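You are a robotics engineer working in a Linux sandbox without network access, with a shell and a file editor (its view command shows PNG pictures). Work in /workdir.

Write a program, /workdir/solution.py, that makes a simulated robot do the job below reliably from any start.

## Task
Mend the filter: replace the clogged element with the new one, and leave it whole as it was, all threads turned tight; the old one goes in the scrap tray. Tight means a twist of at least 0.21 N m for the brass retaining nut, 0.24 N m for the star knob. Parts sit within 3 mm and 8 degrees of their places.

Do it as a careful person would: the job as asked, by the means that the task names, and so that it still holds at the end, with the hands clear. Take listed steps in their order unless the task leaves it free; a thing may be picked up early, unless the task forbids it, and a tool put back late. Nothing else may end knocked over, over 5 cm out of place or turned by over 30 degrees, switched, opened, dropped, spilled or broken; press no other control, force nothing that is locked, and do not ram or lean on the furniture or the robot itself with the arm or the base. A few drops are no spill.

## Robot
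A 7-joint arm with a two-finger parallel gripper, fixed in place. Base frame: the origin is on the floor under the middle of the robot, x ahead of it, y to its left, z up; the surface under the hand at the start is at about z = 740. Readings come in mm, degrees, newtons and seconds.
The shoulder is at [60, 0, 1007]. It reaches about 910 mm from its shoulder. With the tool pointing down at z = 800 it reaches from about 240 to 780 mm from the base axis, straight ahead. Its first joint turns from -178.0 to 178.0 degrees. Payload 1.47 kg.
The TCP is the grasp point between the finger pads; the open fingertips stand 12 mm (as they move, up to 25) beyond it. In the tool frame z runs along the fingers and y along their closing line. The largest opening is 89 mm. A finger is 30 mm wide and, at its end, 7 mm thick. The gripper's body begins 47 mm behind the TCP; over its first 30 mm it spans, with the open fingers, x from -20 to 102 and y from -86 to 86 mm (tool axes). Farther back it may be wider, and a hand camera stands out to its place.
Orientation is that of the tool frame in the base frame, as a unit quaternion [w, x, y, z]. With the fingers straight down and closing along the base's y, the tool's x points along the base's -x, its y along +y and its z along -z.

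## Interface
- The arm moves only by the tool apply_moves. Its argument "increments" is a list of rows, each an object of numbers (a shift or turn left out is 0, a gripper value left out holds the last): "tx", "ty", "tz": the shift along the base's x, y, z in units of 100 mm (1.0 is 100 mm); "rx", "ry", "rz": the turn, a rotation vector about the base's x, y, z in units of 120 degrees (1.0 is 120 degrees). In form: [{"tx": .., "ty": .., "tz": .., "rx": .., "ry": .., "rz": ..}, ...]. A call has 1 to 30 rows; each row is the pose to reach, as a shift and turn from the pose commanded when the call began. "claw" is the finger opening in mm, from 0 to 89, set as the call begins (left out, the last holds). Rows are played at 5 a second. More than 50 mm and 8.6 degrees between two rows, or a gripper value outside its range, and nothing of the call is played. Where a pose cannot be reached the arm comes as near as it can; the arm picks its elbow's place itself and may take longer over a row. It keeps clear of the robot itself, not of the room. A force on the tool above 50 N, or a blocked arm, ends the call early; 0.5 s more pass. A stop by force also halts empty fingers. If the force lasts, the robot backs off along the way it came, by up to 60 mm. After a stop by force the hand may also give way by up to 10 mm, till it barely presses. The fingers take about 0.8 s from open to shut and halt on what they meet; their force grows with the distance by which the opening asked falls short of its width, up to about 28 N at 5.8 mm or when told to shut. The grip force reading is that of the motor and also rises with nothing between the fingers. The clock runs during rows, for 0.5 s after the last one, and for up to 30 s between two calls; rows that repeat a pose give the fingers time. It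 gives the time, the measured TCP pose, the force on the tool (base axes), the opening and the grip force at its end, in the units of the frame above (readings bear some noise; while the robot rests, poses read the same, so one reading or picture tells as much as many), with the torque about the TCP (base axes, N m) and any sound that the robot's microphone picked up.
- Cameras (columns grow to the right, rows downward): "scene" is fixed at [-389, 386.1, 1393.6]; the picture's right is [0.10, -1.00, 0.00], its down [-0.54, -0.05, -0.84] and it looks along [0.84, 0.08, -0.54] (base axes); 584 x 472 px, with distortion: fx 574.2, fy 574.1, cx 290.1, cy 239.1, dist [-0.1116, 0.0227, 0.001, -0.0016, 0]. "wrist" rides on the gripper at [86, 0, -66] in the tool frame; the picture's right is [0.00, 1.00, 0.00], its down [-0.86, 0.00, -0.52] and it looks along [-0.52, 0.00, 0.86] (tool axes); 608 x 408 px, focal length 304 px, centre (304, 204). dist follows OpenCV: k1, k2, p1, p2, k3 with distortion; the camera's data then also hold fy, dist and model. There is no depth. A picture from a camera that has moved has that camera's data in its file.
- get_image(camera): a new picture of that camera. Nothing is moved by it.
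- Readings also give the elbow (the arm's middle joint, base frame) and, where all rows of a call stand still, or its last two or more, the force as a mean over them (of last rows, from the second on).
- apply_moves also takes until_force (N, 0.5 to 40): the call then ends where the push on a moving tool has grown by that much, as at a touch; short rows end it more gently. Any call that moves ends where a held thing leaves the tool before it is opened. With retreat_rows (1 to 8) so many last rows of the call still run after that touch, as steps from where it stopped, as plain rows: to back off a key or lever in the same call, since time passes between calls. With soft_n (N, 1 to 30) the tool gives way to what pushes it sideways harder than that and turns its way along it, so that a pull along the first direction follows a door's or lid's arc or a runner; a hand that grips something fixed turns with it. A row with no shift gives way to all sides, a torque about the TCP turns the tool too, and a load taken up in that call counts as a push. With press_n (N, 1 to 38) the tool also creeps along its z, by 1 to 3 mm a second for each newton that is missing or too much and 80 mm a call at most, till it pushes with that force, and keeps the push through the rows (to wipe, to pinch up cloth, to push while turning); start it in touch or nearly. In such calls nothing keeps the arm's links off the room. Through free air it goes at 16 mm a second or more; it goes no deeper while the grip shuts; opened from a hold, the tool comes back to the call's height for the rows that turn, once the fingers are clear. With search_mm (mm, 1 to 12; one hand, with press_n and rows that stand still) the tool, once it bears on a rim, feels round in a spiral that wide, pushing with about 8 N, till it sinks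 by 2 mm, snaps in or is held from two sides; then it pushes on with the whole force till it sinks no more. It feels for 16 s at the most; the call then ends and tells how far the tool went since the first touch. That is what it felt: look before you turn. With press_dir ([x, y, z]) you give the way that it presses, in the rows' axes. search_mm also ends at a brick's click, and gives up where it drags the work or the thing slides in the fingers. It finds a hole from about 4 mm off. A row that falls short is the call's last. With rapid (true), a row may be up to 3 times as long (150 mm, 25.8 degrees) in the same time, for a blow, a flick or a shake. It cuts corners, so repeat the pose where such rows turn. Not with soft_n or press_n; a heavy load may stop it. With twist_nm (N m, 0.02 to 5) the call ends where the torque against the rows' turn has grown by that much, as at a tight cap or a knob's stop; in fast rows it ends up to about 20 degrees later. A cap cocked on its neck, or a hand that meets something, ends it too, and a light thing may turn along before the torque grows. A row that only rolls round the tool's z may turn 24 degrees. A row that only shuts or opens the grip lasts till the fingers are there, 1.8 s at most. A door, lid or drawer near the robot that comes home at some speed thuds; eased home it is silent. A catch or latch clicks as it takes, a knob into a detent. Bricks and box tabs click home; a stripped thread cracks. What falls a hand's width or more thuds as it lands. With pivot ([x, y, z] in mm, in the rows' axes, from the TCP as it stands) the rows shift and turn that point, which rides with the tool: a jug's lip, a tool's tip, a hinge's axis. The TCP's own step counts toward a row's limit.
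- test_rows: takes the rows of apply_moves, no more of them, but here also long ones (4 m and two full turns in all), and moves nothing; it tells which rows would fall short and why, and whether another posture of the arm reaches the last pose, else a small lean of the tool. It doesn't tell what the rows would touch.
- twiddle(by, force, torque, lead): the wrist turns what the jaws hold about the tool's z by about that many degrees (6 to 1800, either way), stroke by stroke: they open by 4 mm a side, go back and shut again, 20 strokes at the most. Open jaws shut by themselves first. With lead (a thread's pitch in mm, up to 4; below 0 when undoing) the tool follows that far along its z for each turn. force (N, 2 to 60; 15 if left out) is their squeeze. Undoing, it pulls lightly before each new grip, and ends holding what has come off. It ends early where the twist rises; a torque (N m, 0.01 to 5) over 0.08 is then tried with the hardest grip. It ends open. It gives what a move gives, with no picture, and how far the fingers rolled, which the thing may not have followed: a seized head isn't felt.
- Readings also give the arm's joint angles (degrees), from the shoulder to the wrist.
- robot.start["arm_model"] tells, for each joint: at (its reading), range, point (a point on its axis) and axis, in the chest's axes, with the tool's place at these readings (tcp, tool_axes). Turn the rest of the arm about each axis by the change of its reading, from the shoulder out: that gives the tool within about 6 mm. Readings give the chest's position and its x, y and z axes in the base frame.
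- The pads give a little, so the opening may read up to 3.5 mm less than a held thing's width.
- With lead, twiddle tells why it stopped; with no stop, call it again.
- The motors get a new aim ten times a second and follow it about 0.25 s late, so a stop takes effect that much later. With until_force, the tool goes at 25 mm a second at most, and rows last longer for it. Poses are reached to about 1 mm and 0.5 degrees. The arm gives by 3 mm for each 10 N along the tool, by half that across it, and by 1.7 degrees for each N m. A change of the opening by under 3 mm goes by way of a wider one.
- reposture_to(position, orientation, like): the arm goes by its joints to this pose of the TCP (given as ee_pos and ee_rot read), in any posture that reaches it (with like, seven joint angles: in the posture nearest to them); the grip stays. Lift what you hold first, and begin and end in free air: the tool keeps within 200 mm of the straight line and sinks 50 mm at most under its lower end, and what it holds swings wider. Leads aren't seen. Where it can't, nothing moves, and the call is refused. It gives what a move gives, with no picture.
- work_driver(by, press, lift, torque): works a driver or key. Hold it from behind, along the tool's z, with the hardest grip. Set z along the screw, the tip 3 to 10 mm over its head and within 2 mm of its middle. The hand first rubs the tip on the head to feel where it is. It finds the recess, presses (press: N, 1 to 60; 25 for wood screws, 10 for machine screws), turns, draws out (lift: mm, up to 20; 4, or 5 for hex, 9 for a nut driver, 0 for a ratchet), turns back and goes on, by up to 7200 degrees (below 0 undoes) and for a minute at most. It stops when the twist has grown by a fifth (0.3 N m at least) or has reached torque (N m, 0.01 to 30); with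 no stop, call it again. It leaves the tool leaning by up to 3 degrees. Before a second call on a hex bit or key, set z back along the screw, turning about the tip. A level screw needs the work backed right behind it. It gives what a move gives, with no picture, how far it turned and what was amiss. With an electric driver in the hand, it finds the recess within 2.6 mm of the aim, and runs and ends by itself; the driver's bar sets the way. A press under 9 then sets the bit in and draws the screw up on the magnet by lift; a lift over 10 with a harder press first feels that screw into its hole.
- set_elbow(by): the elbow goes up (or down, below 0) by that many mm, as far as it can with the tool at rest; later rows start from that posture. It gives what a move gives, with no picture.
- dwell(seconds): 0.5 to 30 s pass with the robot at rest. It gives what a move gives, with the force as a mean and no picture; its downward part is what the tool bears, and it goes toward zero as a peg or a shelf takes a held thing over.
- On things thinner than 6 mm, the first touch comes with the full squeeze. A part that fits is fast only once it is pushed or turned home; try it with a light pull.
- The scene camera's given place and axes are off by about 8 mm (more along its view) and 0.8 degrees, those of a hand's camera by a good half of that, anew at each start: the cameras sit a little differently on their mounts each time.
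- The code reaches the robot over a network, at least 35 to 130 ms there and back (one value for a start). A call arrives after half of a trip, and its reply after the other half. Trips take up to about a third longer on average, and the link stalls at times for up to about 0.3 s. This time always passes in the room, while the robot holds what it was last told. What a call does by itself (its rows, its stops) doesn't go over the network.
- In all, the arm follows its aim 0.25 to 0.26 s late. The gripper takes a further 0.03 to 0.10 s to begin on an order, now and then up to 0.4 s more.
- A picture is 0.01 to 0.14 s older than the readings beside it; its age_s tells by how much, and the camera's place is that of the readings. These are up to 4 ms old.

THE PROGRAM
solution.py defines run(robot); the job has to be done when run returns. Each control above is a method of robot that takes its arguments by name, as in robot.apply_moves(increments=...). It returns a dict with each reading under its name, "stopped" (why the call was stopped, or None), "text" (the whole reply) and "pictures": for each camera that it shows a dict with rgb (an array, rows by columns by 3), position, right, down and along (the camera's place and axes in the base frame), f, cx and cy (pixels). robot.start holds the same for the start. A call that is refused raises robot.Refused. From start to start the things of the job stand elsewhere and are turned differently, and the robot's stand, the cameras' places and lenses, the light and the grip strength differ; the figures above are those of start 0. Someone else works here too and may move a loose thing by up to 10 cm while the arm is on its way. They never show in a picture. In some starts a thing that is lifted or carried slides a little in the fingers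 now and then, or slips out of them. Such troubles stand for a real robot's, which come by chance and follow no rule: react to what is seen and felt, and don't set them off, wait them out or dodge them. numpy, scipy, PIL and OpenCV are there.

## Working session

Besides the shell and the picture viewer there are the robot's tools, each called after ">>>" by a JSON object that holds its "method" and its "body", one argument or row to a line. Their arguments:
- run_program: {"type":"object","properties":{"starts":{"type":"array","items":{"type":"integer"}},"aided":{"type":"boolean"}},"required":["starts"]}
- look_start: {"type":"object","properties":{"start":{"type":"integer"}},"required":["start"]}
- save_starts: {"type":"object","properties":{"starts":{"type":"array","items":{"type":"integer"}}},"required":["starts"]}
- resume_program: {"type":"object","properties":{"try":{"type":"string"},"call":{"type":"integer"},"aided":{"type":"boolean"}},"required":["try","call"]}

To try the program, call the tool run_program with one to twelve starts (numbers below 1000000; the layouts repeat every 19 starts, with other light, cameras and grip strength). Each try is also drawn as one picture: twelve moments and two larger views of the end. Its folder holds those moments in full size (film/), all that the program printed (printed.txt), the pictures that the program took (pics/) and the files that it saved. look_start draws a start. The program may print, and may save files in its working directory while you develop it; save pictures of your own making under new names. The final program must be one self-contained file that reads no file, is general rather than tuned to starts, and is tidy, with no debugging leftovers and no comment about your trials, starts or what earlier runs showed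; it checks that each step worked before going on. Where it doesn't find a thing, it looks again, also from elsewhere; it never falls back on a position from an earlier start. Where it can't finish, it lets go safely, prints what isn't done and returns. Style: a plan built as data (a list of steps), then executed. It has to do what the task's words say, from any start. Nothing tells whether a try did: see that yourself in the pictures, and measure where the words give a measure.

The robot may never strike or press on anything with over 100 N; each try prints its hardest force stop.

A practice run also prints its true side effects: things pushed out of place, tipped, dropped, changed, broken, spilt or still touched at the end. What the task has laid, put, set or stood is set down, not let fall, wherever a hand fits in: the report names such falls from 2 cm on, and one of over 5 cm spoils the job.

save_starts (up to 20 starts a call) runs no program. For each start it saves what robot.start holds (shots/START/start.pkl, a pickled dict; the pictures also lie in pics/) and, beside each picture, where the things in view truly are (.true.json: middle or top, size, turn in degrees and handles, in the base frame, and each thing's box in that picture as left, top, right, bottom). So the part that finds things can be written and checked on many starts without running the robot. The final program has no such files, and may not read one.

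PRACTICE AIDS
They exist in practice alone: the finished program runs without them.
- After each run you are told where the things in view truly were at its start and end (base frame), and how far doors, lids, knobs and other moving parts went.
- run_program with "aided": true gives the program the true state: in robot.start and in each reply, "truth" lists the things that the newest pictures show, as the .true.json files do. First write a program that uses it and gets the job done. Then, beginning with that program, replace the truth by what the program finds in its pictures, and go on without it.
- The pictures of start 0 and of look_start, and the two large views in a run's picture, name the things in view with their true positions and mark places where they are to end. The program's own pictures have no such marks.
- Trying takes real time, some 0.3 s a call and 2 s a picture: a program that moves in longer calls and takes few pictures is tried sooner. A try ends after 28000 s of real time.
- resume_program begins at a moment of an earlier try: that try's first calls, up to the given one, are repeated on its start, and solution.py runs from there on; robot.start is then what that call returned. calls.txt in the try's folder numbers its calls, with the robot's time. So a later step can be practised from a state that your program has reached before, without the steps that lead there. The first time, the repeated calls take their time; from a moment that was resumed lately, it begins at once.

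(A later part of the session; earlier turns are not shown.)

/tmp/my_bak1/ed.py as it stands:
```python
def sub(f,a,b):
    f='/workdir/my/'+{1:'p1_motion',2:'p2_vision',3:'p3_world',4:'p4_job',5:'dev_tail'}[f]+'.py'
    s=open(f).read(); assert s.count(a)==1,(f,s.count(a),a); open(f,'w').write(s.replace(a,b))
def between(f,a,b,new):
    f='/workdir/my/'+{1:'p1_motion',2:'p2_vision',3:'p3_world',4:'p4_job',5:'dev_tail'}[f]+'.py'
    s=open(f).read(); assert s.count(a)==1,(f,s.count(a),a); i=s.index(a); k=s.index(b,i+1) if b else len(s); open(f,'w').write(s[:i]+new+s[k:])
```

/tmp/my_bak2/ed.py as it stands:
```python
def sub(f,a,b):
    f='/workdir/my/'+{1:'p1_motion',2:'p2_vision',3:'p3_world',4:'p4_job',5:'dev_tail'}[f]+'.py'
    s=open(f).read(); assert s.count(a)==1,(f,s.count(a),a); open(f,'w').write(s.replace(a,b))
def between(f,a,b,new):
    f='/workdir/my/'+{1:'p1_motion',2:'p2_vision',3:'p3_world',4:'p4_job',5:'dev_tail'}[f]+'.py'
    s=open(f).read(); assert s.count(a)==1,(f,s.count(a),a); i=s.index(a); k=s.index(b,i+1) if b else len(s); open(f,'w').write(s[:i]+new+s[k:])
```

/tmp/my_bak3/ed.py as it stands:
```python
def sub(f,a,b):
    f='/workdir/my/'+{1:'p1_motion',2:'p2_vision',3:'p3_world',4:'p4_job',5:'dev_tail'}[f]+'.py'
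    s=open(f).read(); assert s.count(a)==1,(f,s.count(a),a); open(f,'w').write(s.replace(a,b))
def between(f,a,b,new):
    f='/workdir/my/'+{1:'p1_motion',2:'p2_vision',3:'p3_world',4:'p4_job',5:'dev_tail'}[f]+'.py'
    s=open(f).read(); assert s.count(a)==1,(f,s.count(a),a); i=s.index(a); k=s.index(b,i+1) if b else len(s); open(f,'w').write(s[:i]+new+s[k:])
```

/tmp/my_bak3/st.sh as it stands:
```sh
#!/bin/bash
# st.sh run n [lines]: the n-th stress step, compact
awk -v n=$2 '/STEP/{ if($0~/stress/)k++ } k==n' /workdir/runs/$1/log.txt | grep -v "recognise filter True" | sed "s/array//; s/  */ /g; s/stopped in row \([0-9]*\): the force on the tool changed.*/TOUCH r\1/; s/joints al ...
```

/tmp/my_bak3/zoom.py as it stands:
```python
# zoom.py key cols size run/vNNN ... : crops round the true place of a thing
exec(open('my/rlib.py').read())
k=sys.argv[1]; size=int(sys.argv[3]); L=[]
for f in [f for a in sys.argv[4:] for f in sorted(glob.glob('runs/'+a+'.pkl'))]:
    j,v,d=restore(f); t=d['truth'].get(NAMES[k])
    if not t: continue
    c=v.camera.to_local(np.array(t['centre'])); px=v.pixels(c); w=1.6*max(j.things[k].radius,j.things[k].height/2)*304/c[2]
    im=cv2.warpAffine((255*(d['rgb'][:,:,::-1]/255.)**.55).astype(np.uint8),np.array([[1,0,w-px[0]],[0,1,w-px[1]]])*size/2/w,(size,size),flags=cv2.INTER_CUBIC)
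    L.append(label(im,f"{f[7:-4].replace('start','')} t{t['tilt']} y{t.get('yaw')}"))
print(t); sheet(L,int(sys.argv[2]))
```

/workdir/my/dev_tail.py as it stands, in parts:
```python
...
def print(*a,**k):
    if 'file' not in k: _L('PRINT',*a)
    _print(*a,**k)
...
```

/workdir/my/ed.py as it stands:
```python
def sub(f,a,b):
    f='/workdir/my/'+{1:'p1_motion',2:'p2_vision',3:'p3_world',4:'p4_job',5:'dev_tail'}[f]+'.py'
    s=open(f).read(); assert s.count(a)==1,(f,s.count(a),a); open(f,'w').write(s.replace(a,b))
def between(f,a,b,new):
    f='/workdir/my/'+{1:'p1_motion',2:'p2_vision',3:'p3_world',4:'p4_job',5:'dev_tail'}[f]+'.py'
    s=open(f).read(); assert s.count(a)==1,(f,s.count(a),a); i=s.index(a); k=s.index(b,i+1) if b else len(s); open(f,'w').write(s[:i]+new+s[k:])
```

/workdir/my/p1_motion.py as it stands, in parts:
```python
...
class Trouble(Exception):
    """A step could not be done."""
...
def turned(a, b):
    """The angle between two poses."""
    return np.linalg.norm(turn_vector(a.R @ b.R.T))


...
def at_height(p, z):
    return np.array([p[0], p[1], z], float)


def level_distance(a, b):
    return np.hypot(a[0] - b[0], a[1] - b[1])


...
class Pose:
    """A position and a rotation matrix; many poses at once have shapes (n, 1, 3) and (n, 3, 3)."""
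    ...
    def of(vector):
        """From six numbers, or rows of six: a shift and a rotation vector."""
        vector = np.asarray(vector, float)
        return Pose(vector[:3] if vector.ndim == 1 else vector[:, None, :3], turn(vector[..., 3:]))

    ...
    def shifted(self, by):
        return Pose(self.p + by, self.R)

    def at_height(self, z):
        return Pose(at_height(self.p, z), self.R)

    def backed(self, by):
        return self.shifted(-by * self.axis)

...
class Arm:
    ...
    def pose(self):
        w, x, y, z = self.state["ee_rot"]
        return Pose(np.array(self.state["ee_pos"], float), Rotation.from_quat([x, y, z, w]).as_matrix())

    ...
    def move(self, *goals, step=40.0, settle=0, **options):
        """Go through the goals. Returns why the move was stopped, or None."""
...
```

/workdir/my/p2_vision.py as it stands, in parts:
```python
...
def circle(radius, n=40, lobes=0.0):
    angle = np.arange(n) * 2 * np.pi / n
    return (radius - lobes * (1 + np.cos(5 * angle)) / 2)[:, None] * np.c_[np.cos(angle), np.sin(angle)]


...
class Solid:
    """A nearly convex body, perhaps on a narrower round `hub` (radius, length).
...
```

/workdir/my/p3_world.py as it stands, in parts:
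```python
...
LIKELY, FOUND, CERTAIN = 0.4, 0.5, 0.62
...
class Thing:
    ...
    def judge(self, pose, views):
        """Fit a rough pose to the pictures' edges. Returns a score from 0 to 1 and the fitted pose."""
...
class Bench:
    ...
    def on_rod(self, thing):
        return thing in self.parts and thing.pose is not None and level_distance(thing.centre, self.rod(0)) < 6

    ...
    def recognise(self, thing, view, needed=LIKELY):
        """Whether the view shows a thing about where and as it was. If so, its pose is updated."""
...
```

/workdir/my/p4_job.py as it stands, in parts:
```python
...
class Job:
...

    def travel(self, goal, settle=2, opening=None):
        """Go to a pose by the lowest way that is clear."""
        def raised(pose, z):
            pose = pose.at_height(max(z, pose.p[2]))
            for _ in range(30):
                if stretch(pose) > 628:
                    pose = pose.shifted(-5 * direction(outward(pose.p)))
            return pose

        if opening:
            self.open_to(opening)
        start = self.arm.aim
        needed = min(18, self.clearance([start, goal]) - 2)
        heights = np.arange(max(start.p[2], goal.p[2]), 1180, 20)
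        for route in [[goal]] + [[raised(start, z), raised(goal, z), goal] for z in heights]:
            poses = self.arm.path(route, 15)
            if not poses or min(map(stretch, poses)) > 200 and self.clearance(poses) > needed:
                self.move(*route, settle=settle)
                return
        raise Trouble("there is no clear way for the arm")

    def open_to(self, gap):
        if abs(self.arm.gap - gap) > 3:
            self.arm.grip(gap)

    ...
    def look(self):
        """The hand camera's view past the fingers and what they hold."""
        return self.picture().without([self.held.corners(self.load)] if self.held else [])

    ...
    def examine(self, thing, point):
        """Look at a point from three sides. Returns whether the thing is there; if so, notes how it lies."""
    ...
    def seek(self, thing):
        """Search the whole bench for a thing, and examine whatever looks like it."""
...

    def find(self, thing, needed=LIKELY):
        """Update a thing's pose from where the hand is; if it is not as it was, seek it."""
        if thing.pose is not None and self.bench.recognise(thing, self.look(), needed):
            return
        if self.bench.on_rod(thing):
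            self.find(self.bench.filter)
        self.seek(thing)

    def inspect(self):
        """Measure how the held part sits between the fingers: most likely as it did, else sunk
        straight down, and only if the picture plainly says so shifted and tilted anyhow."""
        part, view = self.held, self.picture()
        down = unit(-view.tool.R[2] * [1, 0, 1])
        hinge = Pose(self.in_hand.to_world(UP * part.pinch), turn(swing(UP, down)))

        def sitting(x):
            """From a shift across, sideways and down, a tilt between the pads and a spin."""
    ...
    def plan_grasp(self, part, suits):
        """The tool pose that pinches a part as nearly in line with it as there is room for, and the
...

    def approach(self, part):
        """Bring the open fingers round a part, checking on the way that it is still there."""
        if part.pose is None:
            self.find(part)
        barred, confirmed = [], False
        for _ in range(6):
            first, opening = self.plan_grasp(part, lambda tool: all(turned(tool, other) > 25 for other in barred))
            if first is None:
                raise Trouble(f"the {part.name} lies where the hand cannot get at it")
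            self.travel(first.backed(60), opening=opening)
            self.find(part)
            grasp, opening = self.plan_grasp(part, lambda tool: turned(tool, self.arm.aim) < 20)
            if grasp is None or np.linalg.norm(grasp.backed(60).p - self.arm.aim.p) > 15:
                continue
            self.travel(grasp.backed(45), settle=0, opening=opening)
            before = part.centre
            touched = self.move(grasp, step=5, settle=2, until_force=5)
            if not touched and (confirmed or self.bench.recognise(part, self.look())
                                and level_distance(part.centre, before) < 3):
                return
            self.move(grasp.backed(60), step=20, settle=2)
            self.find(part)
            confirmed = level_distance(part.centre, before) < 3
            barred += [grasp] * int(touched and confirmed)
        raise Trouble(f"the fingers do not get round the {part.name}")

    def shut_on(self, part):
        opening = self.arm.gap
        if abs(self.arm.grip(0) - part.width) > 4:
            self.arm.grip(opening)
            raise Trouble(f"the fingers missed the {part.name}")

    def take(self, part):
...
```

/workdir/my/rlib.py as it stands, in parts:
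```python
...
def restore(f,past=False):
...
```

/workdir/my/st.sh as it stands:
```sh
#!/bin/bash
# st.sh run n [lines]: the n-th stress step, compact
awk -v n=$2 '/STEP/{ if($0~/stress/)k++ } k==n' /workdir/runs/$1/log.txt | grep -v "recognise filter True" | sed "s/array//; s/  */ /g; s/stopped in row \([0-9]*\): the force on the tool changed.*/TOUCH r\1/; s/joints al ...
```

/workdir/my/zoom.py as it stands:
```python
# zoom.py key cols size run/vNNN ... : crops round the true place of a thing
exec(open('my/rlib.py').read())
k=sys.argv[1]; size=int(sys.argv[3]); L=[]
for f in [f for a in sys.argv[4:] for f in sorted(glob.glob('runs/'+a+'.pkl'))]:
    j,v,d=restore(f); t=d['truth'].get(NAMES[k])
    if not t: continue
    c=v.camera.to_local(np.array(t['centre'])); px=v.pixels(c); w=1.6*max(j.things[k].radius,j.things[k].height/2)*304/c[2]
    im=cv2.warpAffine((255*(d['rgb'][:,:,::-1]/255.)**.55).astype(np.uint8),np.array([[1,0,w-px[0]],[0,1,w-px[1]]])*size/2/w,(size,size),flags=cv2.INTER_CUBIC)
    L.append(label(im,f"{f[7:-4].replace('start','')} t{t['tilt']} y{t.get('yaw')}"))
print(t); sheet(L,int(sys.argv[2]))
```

```bash
cd /workdir && for s in 1 5 9 13; do echo == $s; grep -h "RELEASE\|STEP stress\|DROPPED\|sound\|thud" runs/019_start$s/log.txt | cut -c1-120 | sed 's/^\[[0-9]* //' | head -70; done
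```

```text
== 1
t191] RELEASE ([569.0, 276.0, 770.0], 0) ([569.0, 276.0, 769.0], 0)
t223] RELEASE ([570.0, 151.0, 803.0], 0) ([570.0, 151.0, 803.0], 0)
t348] RELEASE ([459.0, 326.0, 767.0], 0) ([459.0, 326.0, 766.0], 0)
t380] RELEASE ([534.0, 5.0, 790.0], 0) ([534.0, 5.0, 790.0], 0)
t380] ==== STEP stress knob
t404] DROPPED knob
t469] RELEASE ([547.0, 351.0, 776.0], 91) ([546.0, 350.0, 775.0], 90)
t500] RELEASE ([569.0, 301.0, 770.0], 1) ([569.0, 301.0, 769.0], 0)
t530] RELEASE ([569.0, 300.0, 770.0], 1) ([569.0, 300.0, 769.0], 0)
t530] ==== STEP stress nut
t551] DROPPED nut
t606] RELEASE ([460.0, 325.0, 767.0], 1) ([460.0, 325.0, 766.0], 0)
t606] ==== STEP stress knob
t629] DROPPED knob
t716] RELEASE ([393.0, 400.0, 776.0], 90) ([394.0, 406.0, 775.0], 90)
t754] RELEASE ([570.0, 300.0, 770.0], 0) ([570.0, 300.0, 769.0], 0)
t786] RELEASE ([569.0, 301.0, 770.0], 2) ([569.0, 301.0, 769.0], 0)
t786] ==== STEP stress cover
t814] DROPPED cover
t902] RELEASE ([570.0, 175.0, 787.0], 90) ([573.0, 178.0, 787.0], 90)
t952] RELEASE ([571.0, 151.0, 803.0], 180) ([571.0, 150.0, 803.0], 180)
t990] RELEASE ([570.0, 175.0, 787.0], 90) ([570.0, 175.0, 787.0], 90)
t1017] RELEASE ([571.0, 151.0, 803.0], 0) ([571.0, 151.0, 803.0], 0)
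t1050] RELEASE ([571.0, 150.0, 803.0], 0) ([570.0, 150.0, 803.0], 0)
t1050] ==== STEP stress new
t1076] DROPPED new
t1130] RELEASE ([459.0, 425.0, 778.0], 90) ([462.0, 421.0, 778.0], 90)
t1175] RELEASE ([460.0, 425.0, 786.0], 178) ([461.0, 425.0, 786.0], 180)
t1213] RELEASE ([459.0, 427.0, 786.0], 180) ([459.0, 427.0, 786.0], 180)
t1213] ==== STEP stress knob
t1237] DROPPED knob
t1332] RELEASE ([569.0, 376.0, 776.0], 90) ([573.0, 379.0, 775.0], 90)
t1375] RELEASE ([570.0, 300.0, 770.0], 0) ([570.0, 300.0, 769.0], 0)
t1408] RELEASE ([570.0, 301.0, 770.0], 1) ([570.0, 300.0, 769.0], 0)
t1408] ==== STEP stress nut
t1431] DROPPED nut
t1520] RELEASE ([460.0, 326.0, 775.0], 90) ([460.0, 327.0, 774.0], 90)
t1550] RELEASE ([459.0, 325.0, 767.0], 0) ([459.0, 325.0, 766.0], 0)
t1580] RELEASE ([460.0, 326.0, 767.0], 1) ([460.0, 326.0, 766.0], 0)
== 5
t195] RELEASE ([547.0, 25.0, 770.0], 0) ([547.0, 25.0, 769.0], 0)
t228] RELEASE ([548.0, 150.0, 803.0], 0) ([548.0, 149.0, 803.0], 0)
t357] RELEASE ([548.0, 325.0, 767.0], 0) ([548.0, 325.0, 766.0], 0)
t392] RELEASE ([534.0, -95.0, 790.0], 0) ([534.0, -95.0, 790.0], 0)
t392] ==== STEP stress knob
t416] DROPPED knob
t523] RELEASE ([415.0, -24.0, 770.0], 180) ([416.0, -24.0, 769.0], 180)
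t552] RELEASE ([372.0, 326.0, 776.0], 90) ([373.0, 320.0, 775.0], 90)
t581] RELEASE ([549.0, 25.0, 770.0], 1) ([548.0, 25.0, 769.0], 0)
t612] RELEASE ([548.0, 25.0, 770.0], 1) ([548.0, 25.0, 769.0], 0)
t612] ==== STEP stress nut
t637] DROPPED nut
t732] RELEASE ([549.0, 325.0, 767.0], 0) ([549.0, 325.0, 766.0], 0)
t763] RELEASE ([550.0, 325.0, 767.0], 0) ([550.0, 325.0, 766.0], 0)
t763] ==== STEP stress knob
t791] DROPPED knob
== 9
t189] RELEASE ([183.0, 608.0, 770.0], 0) ([183.0, 608.0, 769.0], 0)
t220] RELEASE ([403.0, 545.0, 803.0], 0) ([403.0, 545.0, 803.0], 0)
t346] RELEASE ([348.0, 383.0, 767.0], 0) ([348.0, 383.0, 766.0], 0)
t379] RELEASE ([480.0, 415.0, 790.0], 0) ([480.0, 415.0, 790.0], 0)
t379] ==== STEP stress knob
t403] DROPPED knob
t460] RELEASE ([184.0, 608.0, 770.0], 0) ([185.0, 608.0, 769.0], 0)
t491] RELEASE ([183.0, 608.0, 770.0], 1) ([183.0, 608.0, 769.0], 0)
t491] ==== STEP stress nut
t504]   CALL apply_moves {} [335.6, 401.7, 943.7] F [-0.8, 0.1, 0.6] T 0.01 gap 0.1 | stopped in row 11: the held t
t556] DROPPED nut
t614] RELEASE ([348.0, 383.0, 766.0], 0) ([348.0, 383.0, 766.0], 0)
t614] ==== STEP stress knob
t640] DROPPED knob
t726] RELEASE ([184.0, 607.0, 776.0], 90) ([184.0, 602.0, 775.0], 90)
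t762] RELEASE ([184.0, 609.0, 770.0], 1) ([184.0, 608.0, 769.0], 0)
t793] RELEASE ([184.0, 608.0, 770.0], 1) ([184.0, 608.0, 769.0], 0)
t793] ==== STEP stress cover
t822] DROPPED cover
== 13
t194] RELEASE ([368.0, 510.0, 770.0], 0) ([368.0, 510.0, 769.0], 0)
t227] RELEASE ([279.0, 598.0, 803.0], 0) ([279.0, 598.0, 803.0], 0)
t350] RELEASE ([372.0, 443.0, 766.0], 0) ([372.0, 443.0, 766.0], 0)
t384] RELEASE ([445.0, 380.0, 790.0], 0) ([445.0, 380.0, 790.0], 0)
t384] ==== STEP stress knob
t408] DROPPED knob
t522] RELEASE ([368.0, 509.0, 770.0], 1) ([368.0, 509.0, 769.0], 0)
t522] ==== STEP stress nut
t545] DROPPED nut
t605] RELEASE ([371.0, 444.0, 767.0], 0) ([371.0, 444.0, 766.0], 0)
t605] ==== STEP stress knob
t630] DROPPED knob
```

```bash
cd /workdir && sed -i 's/awk -v n=$2 .\/STEP\/{ if($0~\/stress\/)k++ } k==n./awk -v n=$2 '"'"'\/STEP\/{ if($0~\/stress\/)k++ } k==n'"'"'/' my/st.sh && my/st.sh 019_start13 3 48 230
```

```text
[321] ==== STEP stress knob
[321] grasp knob [368.3 509.5 784.9] wrist 0 lean 0 play 18
[324] v68 rec knob True (0.8, 0) err [ 0.2 0.6 -0.6] tilt 0.0/0 [ 50.4 130.6 0. ] 
[324] grasp knob [368.2 509.6 784.9] wrist 0 lean 0 play 18
[327] v69 rec knob True (0.77, 0) err [ 0.1 -0. -0.6] tilt 0.0/0 [ 50.7 130. 0. ] 
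[331] v70 inspect knob 0.96 [-0.9, 0. , 28. ]), -0.2 -> [-1.1 -0.2 28. ] -0.2 err [-0. -0.2 -1.1] tilt 0.1/1 gap 33.8
[333] OVER ROD knob 1
[336] DROPPED knob
[337] PRINT stress knob: the star knob slipped out of the fingers
[341] v72 guess1 knob 0.51 [(0.44, 0), (0.34, 40), (0.51, 90), (0.37, 180), (0.12, 0)] err [ 2.1 -4.9 0.9] tilt 90.0/46 [-43. 95. 17.]
[348] v75 guess3 knob 0.59 [(0.4, 0), (0.59, 40), (0.35, 90), (0.29, 180), (0.61, 48), (0.61, 46), (0.44, 106), (0.48, 108)] err [ 0.2 0.6 -2.1] tilt 40.0/46 [-48. 98. 14.]
[348] grasp knob [273.6 548.1 789.9] wrist -10 lean 25 play 8
[351] v76 rec knob False (0.17, 40) err [ 0.2 0.6 -2.1] tilt 40.0/46 [-52.1 103.8 5.1] 
[352] v77 guess1 knob 0.27 [(0.21, 0), (0.19, 40), (0.27, 90), (0.24, 180), (0.0, 0)] err [-21.3 -39.6 10.9] tilt 90.0/46 [-35. 54. 27.]
[355] v78 guess1 knob 0.65 [(0.65, 0), (0.52, 40), (0.46, 90), (0.46, 180), (0.05, 0)] err [ 0.9 -1.3 -4.6] tilt 0.0/46 [-46. 97. 11.]
[361] v81 guess3 knob 0.74 [(0.55, 0), (0.74, 40), (0.45, 90), (0.32, 180)] err [ 0.2 0.5 -2.1] tilt 40.0/46 [-48. 97. 14.]
[361] grasp knob None
[361] grasp knob [273.8 547.8 789.9] wrist -11 lean 25 play 8
[364] v82 rec knob False (0.16, 40) err [ 0.2 0.5 -2.1] tilt 40.0/46 [-52.1 103.6 5.1] 
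[365] v83 guess1 knob 0.52 [(0.21, 0), (0.15, 40), (0.28, 90), (0.52, 180), (0.0, 0)] err [-43.5 -27.7 5.4] tilt 180.0/46 [-59. 47. 21.]
[372] v86 guess3 knob 0.31 [(0.29, 0), (0.3, 40), (0.25, 90), (0.17, 180), (0.38, 63), (0.39, 62), (0.25, 97), (0.35, 128)] err [-58.7 -52.1 11.9] tilt 62.4/46 [-53. 19. 28.]
[374] v87 guess1 knob 0.67 [(0.66, 0), (0.67, 40), (0.39, 90), (0.48, 180), (0.05, 0)] err [ 1.5 -0.9 -2.1] tilt 40.0/46 [-46. 97. 14.]
[380] v90 guess3 knob 0.59 [(0.42, 0), (0.59, 40), (0.36, 90), (0.28, 180), (0.6, 49), (0.6, 48), (0.42, 105), (0.42, 106)] err [-0.2 0.7 -2.1] tilt 40.0/46 [-48. 97. 14.]
[380] grasp knob None
[380] grasp knob [273.5 548.1 789.9] wrist -11 lean 25 play 8
[383] v91 rec knob False (0.13, 40) err [-0.2 0.7 -2.1] tilt 40.0/46 [-52.5 103.5 5.1] 
[384] v92 guess1 knob 0.27 [(0.27, 0), (0.2, 40), (0.26, 90), (0.22, 180), (0.0, 0)] err [-24.6 -42.8 5.4] tilt 0.0/46 [-35. 49. 21.]
[387] v93 guess1 knob 0.65 [(0.65, 0), (0.43, 40), (0.41, 90), (0.45, 180), (0.04, 0)] err [ 0.3 -1.8 -4.6] tilt 0.0/46 [-46. 96. 11.]
[393] v96 guess3 knob 0.59 [(0.41, 0), (0.59, 40), (0.37, 90), (0.22, 180), (0.6, 44), (0.61, 46), (0.47, 105), (0.44, 106)] err [ 0.2 0.6 -2.1] tilt 40.0/46 [-48. 98. 14.]
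[393] grasp knob None
[393] grasp knob [273.6 548. 789.9] wrist -10 lean 25 play 8
[396] v97 rec knob False (0.2, 40) err [ 0.2 0.6 -2.1] tilt 40.0/46 [-52. 103.7 5.1] 
[397] v98 guess1 knob 0.24 [(0.24, 0), (0.24, 40), (0.24, 90), (0.24, 180), (0.0, 0)] err [-21.8 -41.7 7.9] tilt 40.0/46 [-34. 52. 24.]
[400] v99 guess1 knob 0.78 [(0.63, 0), (0.78, 40), (0.57, 90), (0.46, 180), (0.06, 0)] err [ 0.4 0.8 -2.1] tilt 40.0/46 [-48. 98. 14.]
[406] v102 guess3 knob 0.6 [(0.42, 0), (0.6, 40), (0.34, 90), (0.24, 180), (0.62, 39), (0.59, 43), (0.36, 87), (0.45, 109)] err [-0. 0.7 -2.1] tilt 40.0/46 [-48. 97. 14.]
[406] grasp knob None
[406] grasp knob [274.2 548. 789.9] wrist -15 lean 25 play 18
[409] v103 rec knob False (0.14, 40) err [-0. 0.7 -2.1] tilt 40.0/46 [-52.9 103.2 5.1] 
[410] v104 guess1 knob 0.5 [(0.5, 0), (0.27, 40), (0.28, 90), (0.46, 180), (0.0, 0)] err [-41.8 -25.7 5.4] tilt 0.0/46 [-59. 49. 21.]
[417] v107 guess3 knob 0.32 [(0.25, 0), (0.28, 40), (0.31, 90), (0.16, 180), (0.33, 32), (0.4, 60), (0.28, 98), (0.26, 99)] err [-58.5 -52.2 10.9] tilt 60.3/46 [-52. 19. 27.]
[419] v108 guess1 knob 0.68 [(0.63, 0), (0.68, 40), (0.65, 90), (0.45, 180), (0.04, 0)] err [-0.2 -3.5 -2.1] tilt 40.0/46 [-45. 94. 14.]
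[425] v111 guess3 knob 0.6 [(0.4, 0), (0.6, 40), (0.35, 90), (0.28, 180), (0.6, 46), (0.6, 46), (0.48, 104), (0.43, 127)] err [-0. 0.6 -2.1] tilt 40.0/46 [-48. 97. 14.]
[425] grasp knob None
[425] grasp knob [273.9 547.9 789.9] wrist -13 lean 25 play 8
[428] v112 rec knob False (0.12, 40) err [-0. 0.6 -2.1] tilt 40.0/46 [-52.5 103.4 5.1] 
[429] v113 guess1 knob 0.48 [(0.21, 0), (0.18, 40), (0.13, 90), (0.48, 180), (0.0, 0)] err [-43.2 -27.2 5.4] tilt 180.0/46 [-59. 47. 21.]
[436] v116 guess3 knob 0.29 [(0.25, 0), (0.28, 40), (0.29, 90), (0.16, 180), (0.33, 28), (0.3, 43), (0.27, 98), (0.28, 121)] err [-58.9 -53. 10.9] tilt 90.0/46 [-52. 18. 27.]
[438] v117 guess1 knob 0.78 [(0.64, 0), (0.78, 40), (0.49, 90), (0.46, 180), (0.04, 0)] err [ 0. 0.6 -2.1] tilt 40.0/46 [-48. 97. 14.]
```

```bash
cd /workdir && python3 - <<'E'
exec(open('my/ed.py').read())
between(4,'    def approach(self','    def shut_on','''    def approach(self, part):
        """Bring the open fingers round a part, checking on the way that it is still there. One that
        is hidden from close by, but is found again in the same place, is taken by touch."""
        if part.pose is None:
            self.find(part)
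        barred, confirmed = [], False
        for _ in range(6):
            grasp, opening = self.plan_grasp(part, lambda tool: all(turned(tool, other) > 25 for other in barred))
            if grasp is None:
                raise Trouble(f"the {part.name} lies where the hand cannot get at it")
            self.open_to(opening)
            self.travel(grasp.backed(60))
            before, touched = part.centre, False
            if not confirmed:
                self.find(part)
                grasp, opening = self.plan_grasp(part, lambda tool: turned(tool, self.arm.aim) < 20)
            if grasp is not None and np.linalg.norm(grasp.backed(60).p - self.arm.aim.p) < 15:
                self.open_to(opening)
                self.travel(grasp.backed(45), settle=0)
                before = part.centre
                touched = self.move(grasp, step=5, settle=2, until_force=5)
                if not touched and (confirmed or self.bench.recognise(part, self.look())
                                    and level_distance(part.centre, before) < 3):
                    return
                self.move(grasp.backed(60), step=20, settle=2)
                self.find(part)
            confirmed = level_distance(part.centre, before) < 3
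            if touched and confirmed:
                barred.append(grasp)
        raise Trouble(f"the fingers do not get round the {part.name}")

''')
sub(4,'def travel(self, goal, settle=2, opening=None):','def travel(self, goal, settle=2):')
sub(4,'''        if opening:
            self.open_to(opening)
''','')
between(4,'    def find(self','    def inspect','''    def find(self, thing, needed=LIKELY):
        """Update a thing's pose: from where the hand is, else from all round its place, else seek it."""
        if thing.pose is not None:
            if self.bench.recognise(thing, self.look(), needed):
                return
            if self.bench.on_rod(thing):
                self.find(self.bench.filter)
            if self.examine(thing, thing.centre):
                return
        self.seek(thing)

''')
E
my/st.sh 019_start1 4 70 200; my/st.sh 019_start5 1 40 200
```

```text
[441] ==== STEP stress cover
[441] grasp cover [570. 151.1 837.8] wrist 0 lean 0 play 18
[444] v99 rec cover True (0.89, 0) err [ 0.4 -0.1 -0.2] tilt 0.0/0 [ 49.9 130.3 -0. ] 
[444] grasp cover [570.4 150.9 837.8] wrist 0 lean 0 play 18
[447] v100 rec cover True (0.92, 0) err [ 0.1 0. -0.2] tilt 0.0/0 [ 49.8 130. -0. ] 
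[451] v101 inspect cover 0.86 [-0.1, -0. , 80.5]), 0.1 -> [ 0.4 0.2 80.2] 0.5 err [ 0. 0. -0.] tilt 0.3/0 gap 58.0
[453] OVER ROD cover 0
[456] DROPPED cover
[457] PRINT stress cover: the cover slipped out of the fingers
[461] v103 guess1 cover 0.89 [(0.16, 0), (0.89, 90), (0.14, 180), (0.06, 0)] err [ 1.1 -3. -6.2] tilt 90.0/99 [76. 84. 29.]
[468] v106 guess3 cover 0.73 [(0.11, 0), (0.43, 90), (0.1, 180), (0.33, 63), (0.81, 80), (0.33, 113)] err [-0.2 0.2 -0.2] tilt 80.4/99 [72. 83. 35.]
[468] grasp cover [508.9 139.3 809.8] wrist 56 lean 80 play 18
[471] v107 rec cover True (0.76, 80) err [-0.1 -0.2 -0.2] tilt 80.4/99 [100.1 117.7 27.4] 
[471] grasp cover [508.9 138.6 809.8] wrist 55 lean 80 play 18
[474] v108 rec cover True (0.47, 80) err [-4.3 3.7 -0.2] tilt 80.4/99 [ 96.5 113.3 27.4] 
[476] v109 rec cover True (0.77, 80) err [ 0.2 -0.2 -0.2] tilt 80.4/99 [100.1 118. 27.4] 
[476] grasp cover [509.2 138.6 809.8] wrist 55 lean 80 play 18
[478] v110 rec cover True (0.83, 80) err [ 0.2 -0. -0.2] tilt 80.4/99 [100. 117.8 27.4] 
[478] grasp cover [509.2 138.9 809.8] wrist 55 lean 80 play 18
[482] rest [ 25. 130. 0.] -105 90
[484] v111 inspect cover 0.88 [62.2, -0. , 24.5]), 80.5 -> [62.9 0.1 23.3] 80.4 err [0.6 0.2 1. ] tilt 89.8/90 gap 57.7
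[484] rest [ 25. 130. 0.] -105 90
[486]  {uf: 3} [581.7, 158.3, 800.7] F [-0.8, 0.0, 0.5] T -0.03 gap 57.7 | TOUCH r5
[490] v112 rec cover True (0.97, 90) err [ 0.7 -0.6 -0.2] tilt 90.0/90 [-13.9 108.6 29. ] 
[491] RELEASE ([570.0, 175.0, 787.0], 90) ([573.0, 178.0, 787.0], 90)
[491] grasp cover [590.6 152.5 793.8] wrist -108 lean 30 play 18
[494] v113 rec cover True (0.87, 90) err [ 0.5 -0.6 -0.2] tilt 90.0/90 [-13.8 108.2 29. ] 
[494] grasp cover [590.6 152.6 793.8] wrist -109 lean 30 play 18
[497] v114 rec cover True (0.85, 90) err [ 0.7 -0.7 -0.2] tilt 90.0/90 [-13.8 108.6 29. ] 
[499] rest [ 50. 130. 0.] 30 0
[501] v115 inspect cover 0.87 [31.4, 0. , 68.6]), 29.9 -> [30.3 0. 69.4] 29.8 err [-0.8 0.7 -0.2] tilt 0.1/180 gap 56.7
[501] rest [ 50. 130. 0.] 30 0
[503]  {uf: 3} [578.2, 149.0, 833.8] F [-0.7, -0.3, 0.8] T -0.01 gap 56.7 | TOUCH r6
[507] v116 rec cover False (0.61, 0) err [-0.9 0.8 -0.2] tilt 0.0/180 [ 50. 130. 0.] 
[508] v117 guess1 cover 0.68 [(0.6, 0), (0.29, 90), (0.68, 180), (0.16, 0)] err [ 0.3 0.5 -0.2] tilt 180.0/180 [ 50. 131. 45.]
[515] v120 guess3 cover 0.71 [(0.63, 0), (0.09, 90), (0.71, 180)] err [ 0.1 0.6 -0.2] tilt 180.0/180 [ 50. 131. 45.]
[516] RELEASE ([571.0, 151.0, 803.0], 180) ([571.0, 150.0, 803.0], 180)
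[516] grasp cover [561.3 144.6 792.9] wrist -15 lean 125 play 18
[519] v121 rec cover True (0.46, 180) err [ 0.4 0.7 -0.2] tilt 180.0/180 [ 50. 131.4 90. ] 
[519] grasp cover [561.7 144.8 792.9] wrist -15 lean 125 play 18
[522] v122 rec cover True (0.52, 180) err [-0.6 0.8 -0.2] tilt 180.0/180 [ 49.9 130.3 90. ] 
[524] rest [ 25. 130. 0.] -105 90
[526] v123 inspect cover 0.95 [ 51.3, -0. , -22.9]), 125.1 -> [ 52.1 0. -23.2] 125.0 err [-0. 1.1 1. ] tilt 90.2/90 gap 57.1
[526] rest [ 25. 130. 0.] -105 90
[528]  {uf: 3} [576.0, 166.3, 798.6] F [-0.5, 0.4, 0.0] T -0.01 gap 57.1 | TOUCH r6
[532] v124 rec cover True (0.73, 90) err [ 0.4 0.8 -0.2] tilt 90.0/90 [-12.5 105.4 29. ] 
[533] RELEASE ([570.0, 175.0, 787.0], 90) ([570.0, 175.0, 787.0], 90)
[533] grasp cover [587.3 150.9 793.8] wrist -108 lean 30 play 18
[536] v125 rec cover True (0.88, 90) err [-0. 0.4 -0.2] tilt 90.0/90 [-11.8 104.6 29. ] 
[536] grasp cover [587.1 150.6 793.8] wrist -109 lean 30 play 18
[539] v126 rec cover True (0.9, 90) err [-0.2 0.9 -0.2] tilt 90.0/90 [-12.3 104.5 29. ] 
[541] rest [ 50. 130. 0.] 30 0
[543] v127 inspect cover 0.87 [31.9, -0. , 68.8]), 29.9 -> [31.2 0.1 69.1] 30.1 err [-0.7 0.5 -0.9] tilt 0.2/0 gap 57.2
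[543] rest [ 50. 130. 0.] 30 0
[545]  {uf: 3} [577.6, 149.2, 832.9] F [-0.2, 0.0, -0.2] T 0.01 gap 57.2 | TOUCH r6
[549] v128 rec cover True (0.69, 0) err [-0.9 -0.2 -0.2] tilt 0.0/0 [ 50. 130. 0.] 
[550] RELEASE ([571.0, 151.0, 803.0], 0) ([571.0, 151.0, 803.0], 0)
[550] grasp cover [570.1 150.8 837.8] wrist 0 lean 0 play 18
[553] v129 rec cover True (0.89, 0) err [-0.5 0. -0.2] tilt 0.0/0 [ 49.7 130.4 0. ] 
[553] grasp cover [570.5 151. 837.8] wrist 0 lean 0 play 18
[556] v130 rec cover True (0.93, 0) err [-0.2 -0.2 -0.2] tilt 0.0/0 [ 50. 130.7 0. ] 
[560] v131 inspect cover 0.87 [-0.1, -0. , 80.7]), 0.0 -> [ 0.1 0.1 80.6] 0.4 err [0.3 0.4 0.3] tilt 0.5/0 gap 57.9
[562] OVER ROD cover 0
[562] rest [ 50. 130. 0.] 0 0
[564] v133 inspect cover 0.91 [ 0.1, 0.1, 80.6]), 0.4 -> [ 0.2 0.1 80.6] 0.5 err [-1. -0.5 0.2] tilt 0.2/1 gap 57.9
[564] rest [ 50. 130. 0.] 0 0
[566]  {uf: 3} [570.9, 150.1, 838.7] F [0.9, -0.2, -0.3] T -0.03 gap 57.9 | TOUCH r5
[570] v134 rec cover True (0.89, 0) err [ 0.1 0.7 -0.2] tilt 0.0/0 [ 50.1 130. 0. ] 
[571] RELEASE ([571.0, 150.0, 803.0], 0) ([570.0, 150.0, 803.0], 0)
[218] ==== STEP stress knob
[218] grasp knob [547.7 25.1 786.3] wrist -1 lean 0 play 18
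[220] v36 rec knob True (0.83, 0) err [0.7 0. 0.8] tilt 0.0/0 [ 75.1 107.9 0. ] 
[220] grasp knob [547.7 25. 786.3] wrist -2 lean 0 play 18
[223] v37 rec knob True (0.83, 0) err [ 0.9 -0. 0.8] tilt 0.0/0 [ 75.1 108.1 0. ] 
[227] v38 inspect knob 0.97 [ 0.5, 0. , 27. ]), -0.0 -> [-0.2 0.2 26.9] -0.1 err [ 0.1 -0.2 -0.8] tilt 0.2/2 gap 34.7
[229] OVER ROD knob 2
[232] DROPPED knob
[233] PRINT stress knob: the star knob slipped out of the fingers
[237] v40 guess1 knob 0.47 [(0.33, 0), (0.47, 40), (0.28, 90), (0.28, 180), (0.2, 0)] err [-139.2 136.6 31.3] tilt 40.0/180 [-7. 50. 24.]
[244] v43 guess3 knob 0.31 [(0.24, 0), (0.2, 40), (0.31, 90), (0.18, 180), (0.3, 72), (0.3, 72), (0.23, 90), (0.2, 128)] err [-143.4 131.6 34.3] tilt 90.0/180 [-2. 46. 27.]
[246] v44 guess1 knob 0.76 [(0.76, 0), (0.75, 40), (0.5, 90), (0.66, 180), (0.02, 0)] err [-1.7 2.6 0.8] tilt 0.0/180 [126. 188. -6.]
[252] v47 guess3 knob 0.76 [(0.44, 0), (0.43, 40), (0.43, 90), (0.76, 180)] err [-0.3 -0.3 0.8] tilt 180.0/180 [129. 189. -6.]
[252] grasp knob [627.2 -29.7 771.6] wrist -17 lean 145 play 8
[255] v48 rec knob True (0.82, 180) err [-0.4 -0.2 0.8] tilt 180.0/180 [129.2 189. 5. ] 
[255] grasp knob [627.2 -29.6 771.6] wrist -17 lean 145 play 8
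[258] v49 rec knob True (0.74, 180) err [-0.9 -0.3 0.8] tilt 180.0/180 [129.2 188.4 5. ] 
[260] rest [125. -24. 0.] -75 180
[262] v50 inspect knob 0.73 [-4.6, 0. , 7.8]), 145.1 -> [-4.7 0.2 7.8] 145.1 err [-0. -0.2 0. ] tilt 180.0/180 gap 33.9
[262] rest [125. -24. 0.] -75 180
[264]  {uf: 3} [415.2, -25.3, 790.3] F [0.1, 0.1, -0.7] T 0.0 gap 33.9 | TOUCH r5
[268] v51 rec knob True (0.87, 180) err [-0.5 -0.6 0.8] tilt 180.0/180 [125. -24.2 23. ] 
[269] RELEASE ([415.0, -24.0, 770.0], 180) ([416.0, -24.0, 769.0], 180)
[269] grasp knob [411.7 -36.1 786.5] wrist -78 lean 120 play 18
[272] v52 rec knob True (0.87, 180) err [-0.5 -0.8 0.8] tilt 180.0/180 [125.2 -24.2 23. ] 
[272] grasp knob [411.7 -36.3 786.5] wrist -78 lean 120 play 18
[275] v53 rec knob True (0.81, 180) err [-0.6 -0.9 0.8] tilt 180.0/180 [125.3 -24.3 23. ] 
[277] rest [-225. -68. 0.] 45 90
[279] v54 inspect knob 0.89 [ 1.3, 0. , 13.3]), 120.2 -> [ 1.7 0.1 13.1] 120.3 err [1.3 0.1 0.1] tilt 90.1/90 gap 33.8
[279] rest [-225. -68. 0.] 45 90
[281]  {uf: 3} [389.9, 326.0, 788.8] F [0.1, -0.2, 0.2] T 0.02 gap 33.8 | TOUCH r5
[285] v55 rec knob True (0.75, 90) err [-0.3 0.3 0.3] tilt 90.0/90 [-220.5 -56.2 17. ] 
[286] RELEASE ([372.0, 326.0, 776.0], 90) ([373.0, 320.0, 775.0], 90)
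[286] grasp knob [354.2 319.2 789.4] wrist 44 lean 50 play 18
[289] v56 rec knob True (0.61, 90) err [ 0.2 -0.1 0.3] tilt 90.0/90 [-219.7 -55.7 17. ] 
[289] grasp knob [353.4 319.6 787.5] wrist 47 lean 35 play 18
[289] grasp knob [353.4 319.6 786.5] wrist 47 lean 30 play 18
[291] v57 rec knob True (0.86, 90) err [-0.8 0.1 0.3] tilt 90.0/90 [-220.1 -56.6 17. ] 
[291] grasp knob [352.5 319.3 786.5] wrist 45 lean 30 play 18
[294] v58 rec knob True (0.7, 90) err [-0.8 -0. 0.3] tilt 90.0/90 [-219.9 -56.6 17. ] 
```

```bash
cd /workdir && python3 my/zoom.py cover 6 220 '019_start1/v10[3-9]' '019_start1/v11[0-9]' '019_start1/v12[0-8]' '017_start9/v16[4-8]'
```

```text
{'name': 'filter cover', 'centre': [158.0, 551.0, 787.0], 'size': [58.0, 58.0, 90.0], 'yaw': -124.0, 'tilt': 90, 'foot_top_z': [746.0, 828.0]}
```

View /workdir/my/v.png

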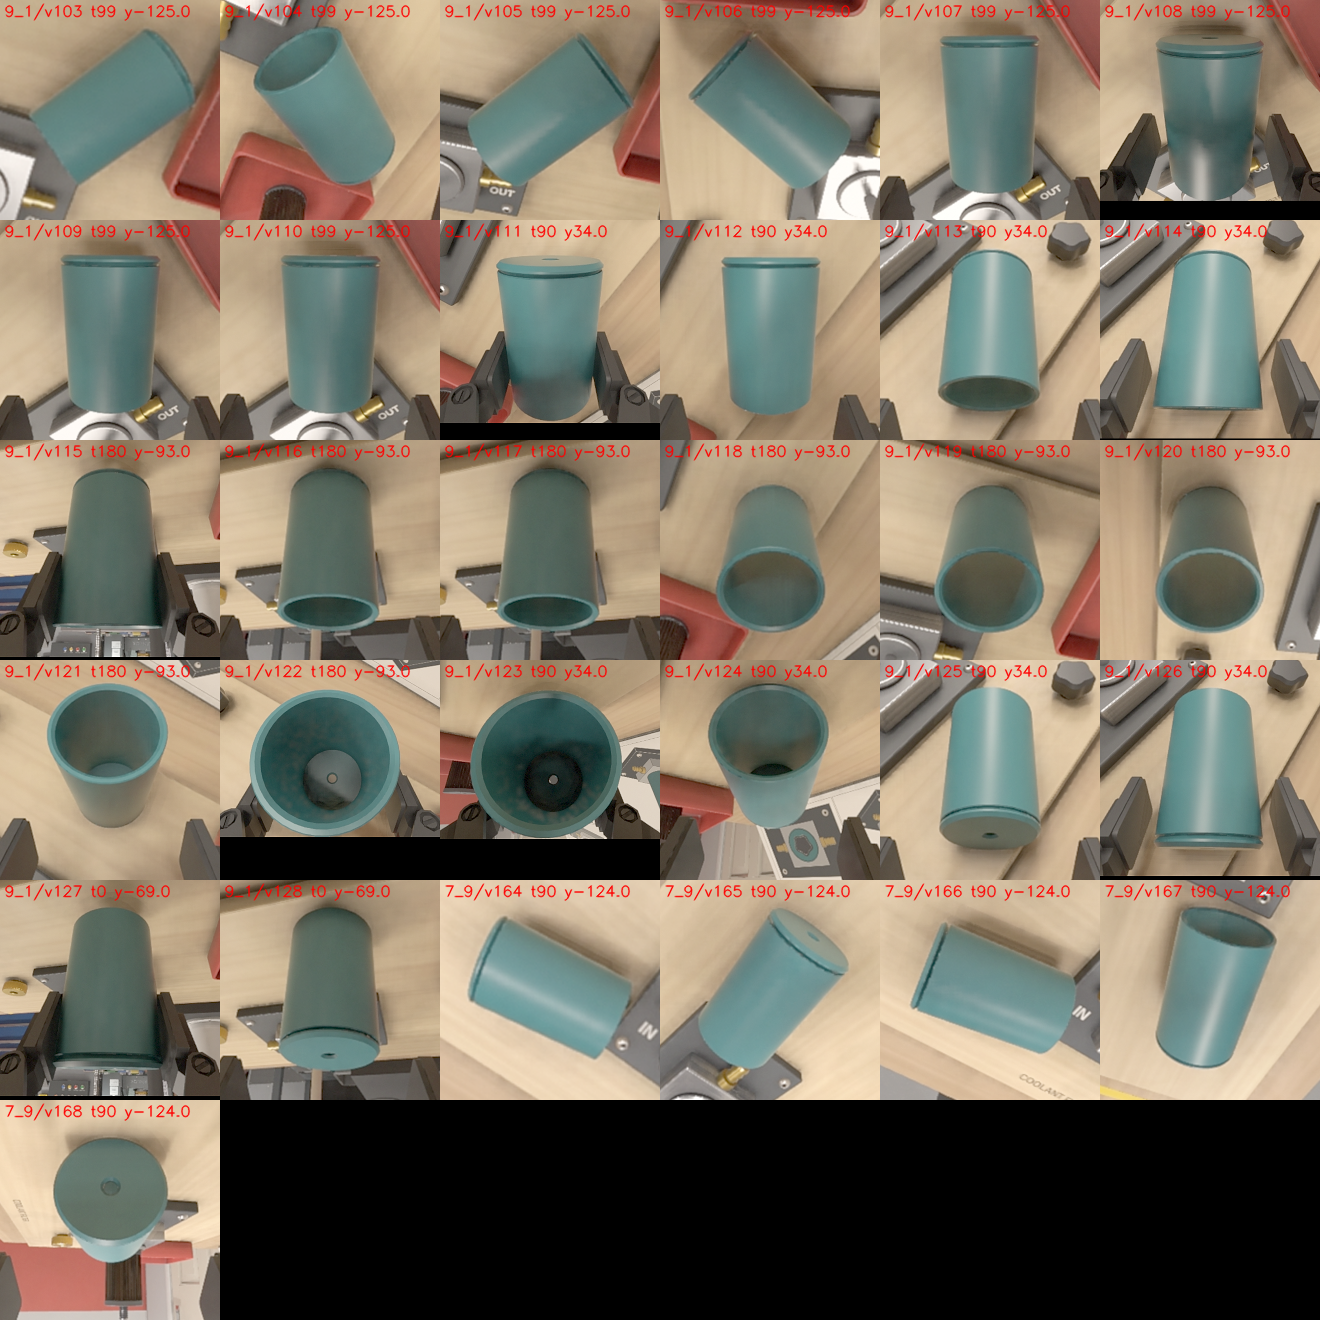

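```bash
cd /workdir && cat > my/t25.py <<'E'
exec(open('my/rlib.py').read())
# (file, true way relative to the stored pose)
C=[('019_start1/v%03d'%n,-1) for n in (107,109,110,112,113,114,116)]+[('019_start1/v%03d'%n,1) for n in (121,122,124,125,126,128,129,130,134,99,100)]+[('017_start9/v168',1),('017_start9/v170',1),('018_start17/v071',1),('018_start17/v072',1),('018_start17/v065',1)]
def cov(rings,prof=None): return Solid(circle(28.7),prof or [(0.9, 0, "teal"), (1, 0, "teal"), (1, 88.2, "teal"), (0.95, 90, "cool"),(0.17, 90, None)],rings)
base=[(4.9, 90, 1), (26, 0, -1)]
V={'old':cov(base),**{f'g{z}':cov(base+[(28.7,z,0)]) for z in (84,84.5,85,85.5,86,86.5)},'r25.5':cov([(4.9, 90, 1), (25.5, 0, -1)])}
D=[(restore('runs/'+f+'.pkl',True),w) for f,w in C]
for name,S in V.items():
    o=[]
    for (j,v,d),w in D:
        th=j.parts['cover']; th.solid=S; p=th.pose.shifted(at_height(np.array(d['truth'].get('filter cover',{'centre':th.centre})['centre'])-th.centre,0)); q=p@Pose.of([0,0,90,0,180,0])
        if w<0: p,q=q,p
        o.append((th.judge(p,[v])[0],th.judge(q,[v])[0]))
    o=np.array(o); print(name.ljust(6),(o[:,0]*100).round().astype(int),'\n      ',((o[:,0]-o[:,1])*100).round().astype(int))
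E
python3 my/t25.py
```

```text
old    [79 82 85 95 87 86 67 45 70 72 88 90 72 89 92 89 89 93 81 80 80 93 81] 
       [  5   5   4  -1   1   3   7  -1  32 -13   5   5   5  19  27  18  20  26  23  38  27  36  22]
g84    [72 75 75 82 82 81 61 45 70 71 88 75 75 83 84 83 83 83 80 75 79 81 80] 
       [ 9  9  3 -5  9 12 11 -8 32 -1 13 -2 13 10 18 10 12 16 21 31 20 25 19]
g84.5  [77 82 78 85 83 81 61 44 70 72 89 78 75 82 87 82 82 88 79 73 77 84 78] 
       [14 16  7 -2 10 12 11 -8 32 -1 13  1 11  9 20  9 11 21 21 29 18 26 17]
g85    [77 82 79 92 82 84 62 45 70 72 87 87 70 80 86 80 81 86 79 70 75 88 76] 
       [14 17  8  6  9 15 12 -8 32 -1 11  9  7  8 20  7  9 17 20 26 16 31 14]
g85.5  [76 78 80 94 82 84 63 45 70 72 75 90 63 81 82 80 80 82 78 75 73 85 74] 
       [12 12  9  7  9 15 12 -8 32 -1 -2 13 -2  8 15  6  8 12 19 31 15 26 12]
g86    [70 72 78 89 83 81 63 45 70 72 86 85 70 82 86 80 81 86 77 75 72 85 73] 
       [ 6  6  6  2 10 12 11 -8 32 -1  8  6  4 10 18  7  8 17 18 31 15 27 11]
g86.5  [76 77 76 85 85 81 66 45 70 72 88 82 73 82 88 80 81 88 76 74 72 84 74] 
       [12 11  4 -3 13 13 13 -7 32 -1 10  3  5  9 20  7  9 19 17 30 16 24 12]
r25.5  [79 82 85 95 84 86 65 52 62 77 88 90 72 89 92 89 89 93 81 80 80 93 81] 
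       [ 6  5  3 -1 -2  3  6  6 25 -8  9  5  7 25 32 24 27 31 27 43 34 45 27]
```

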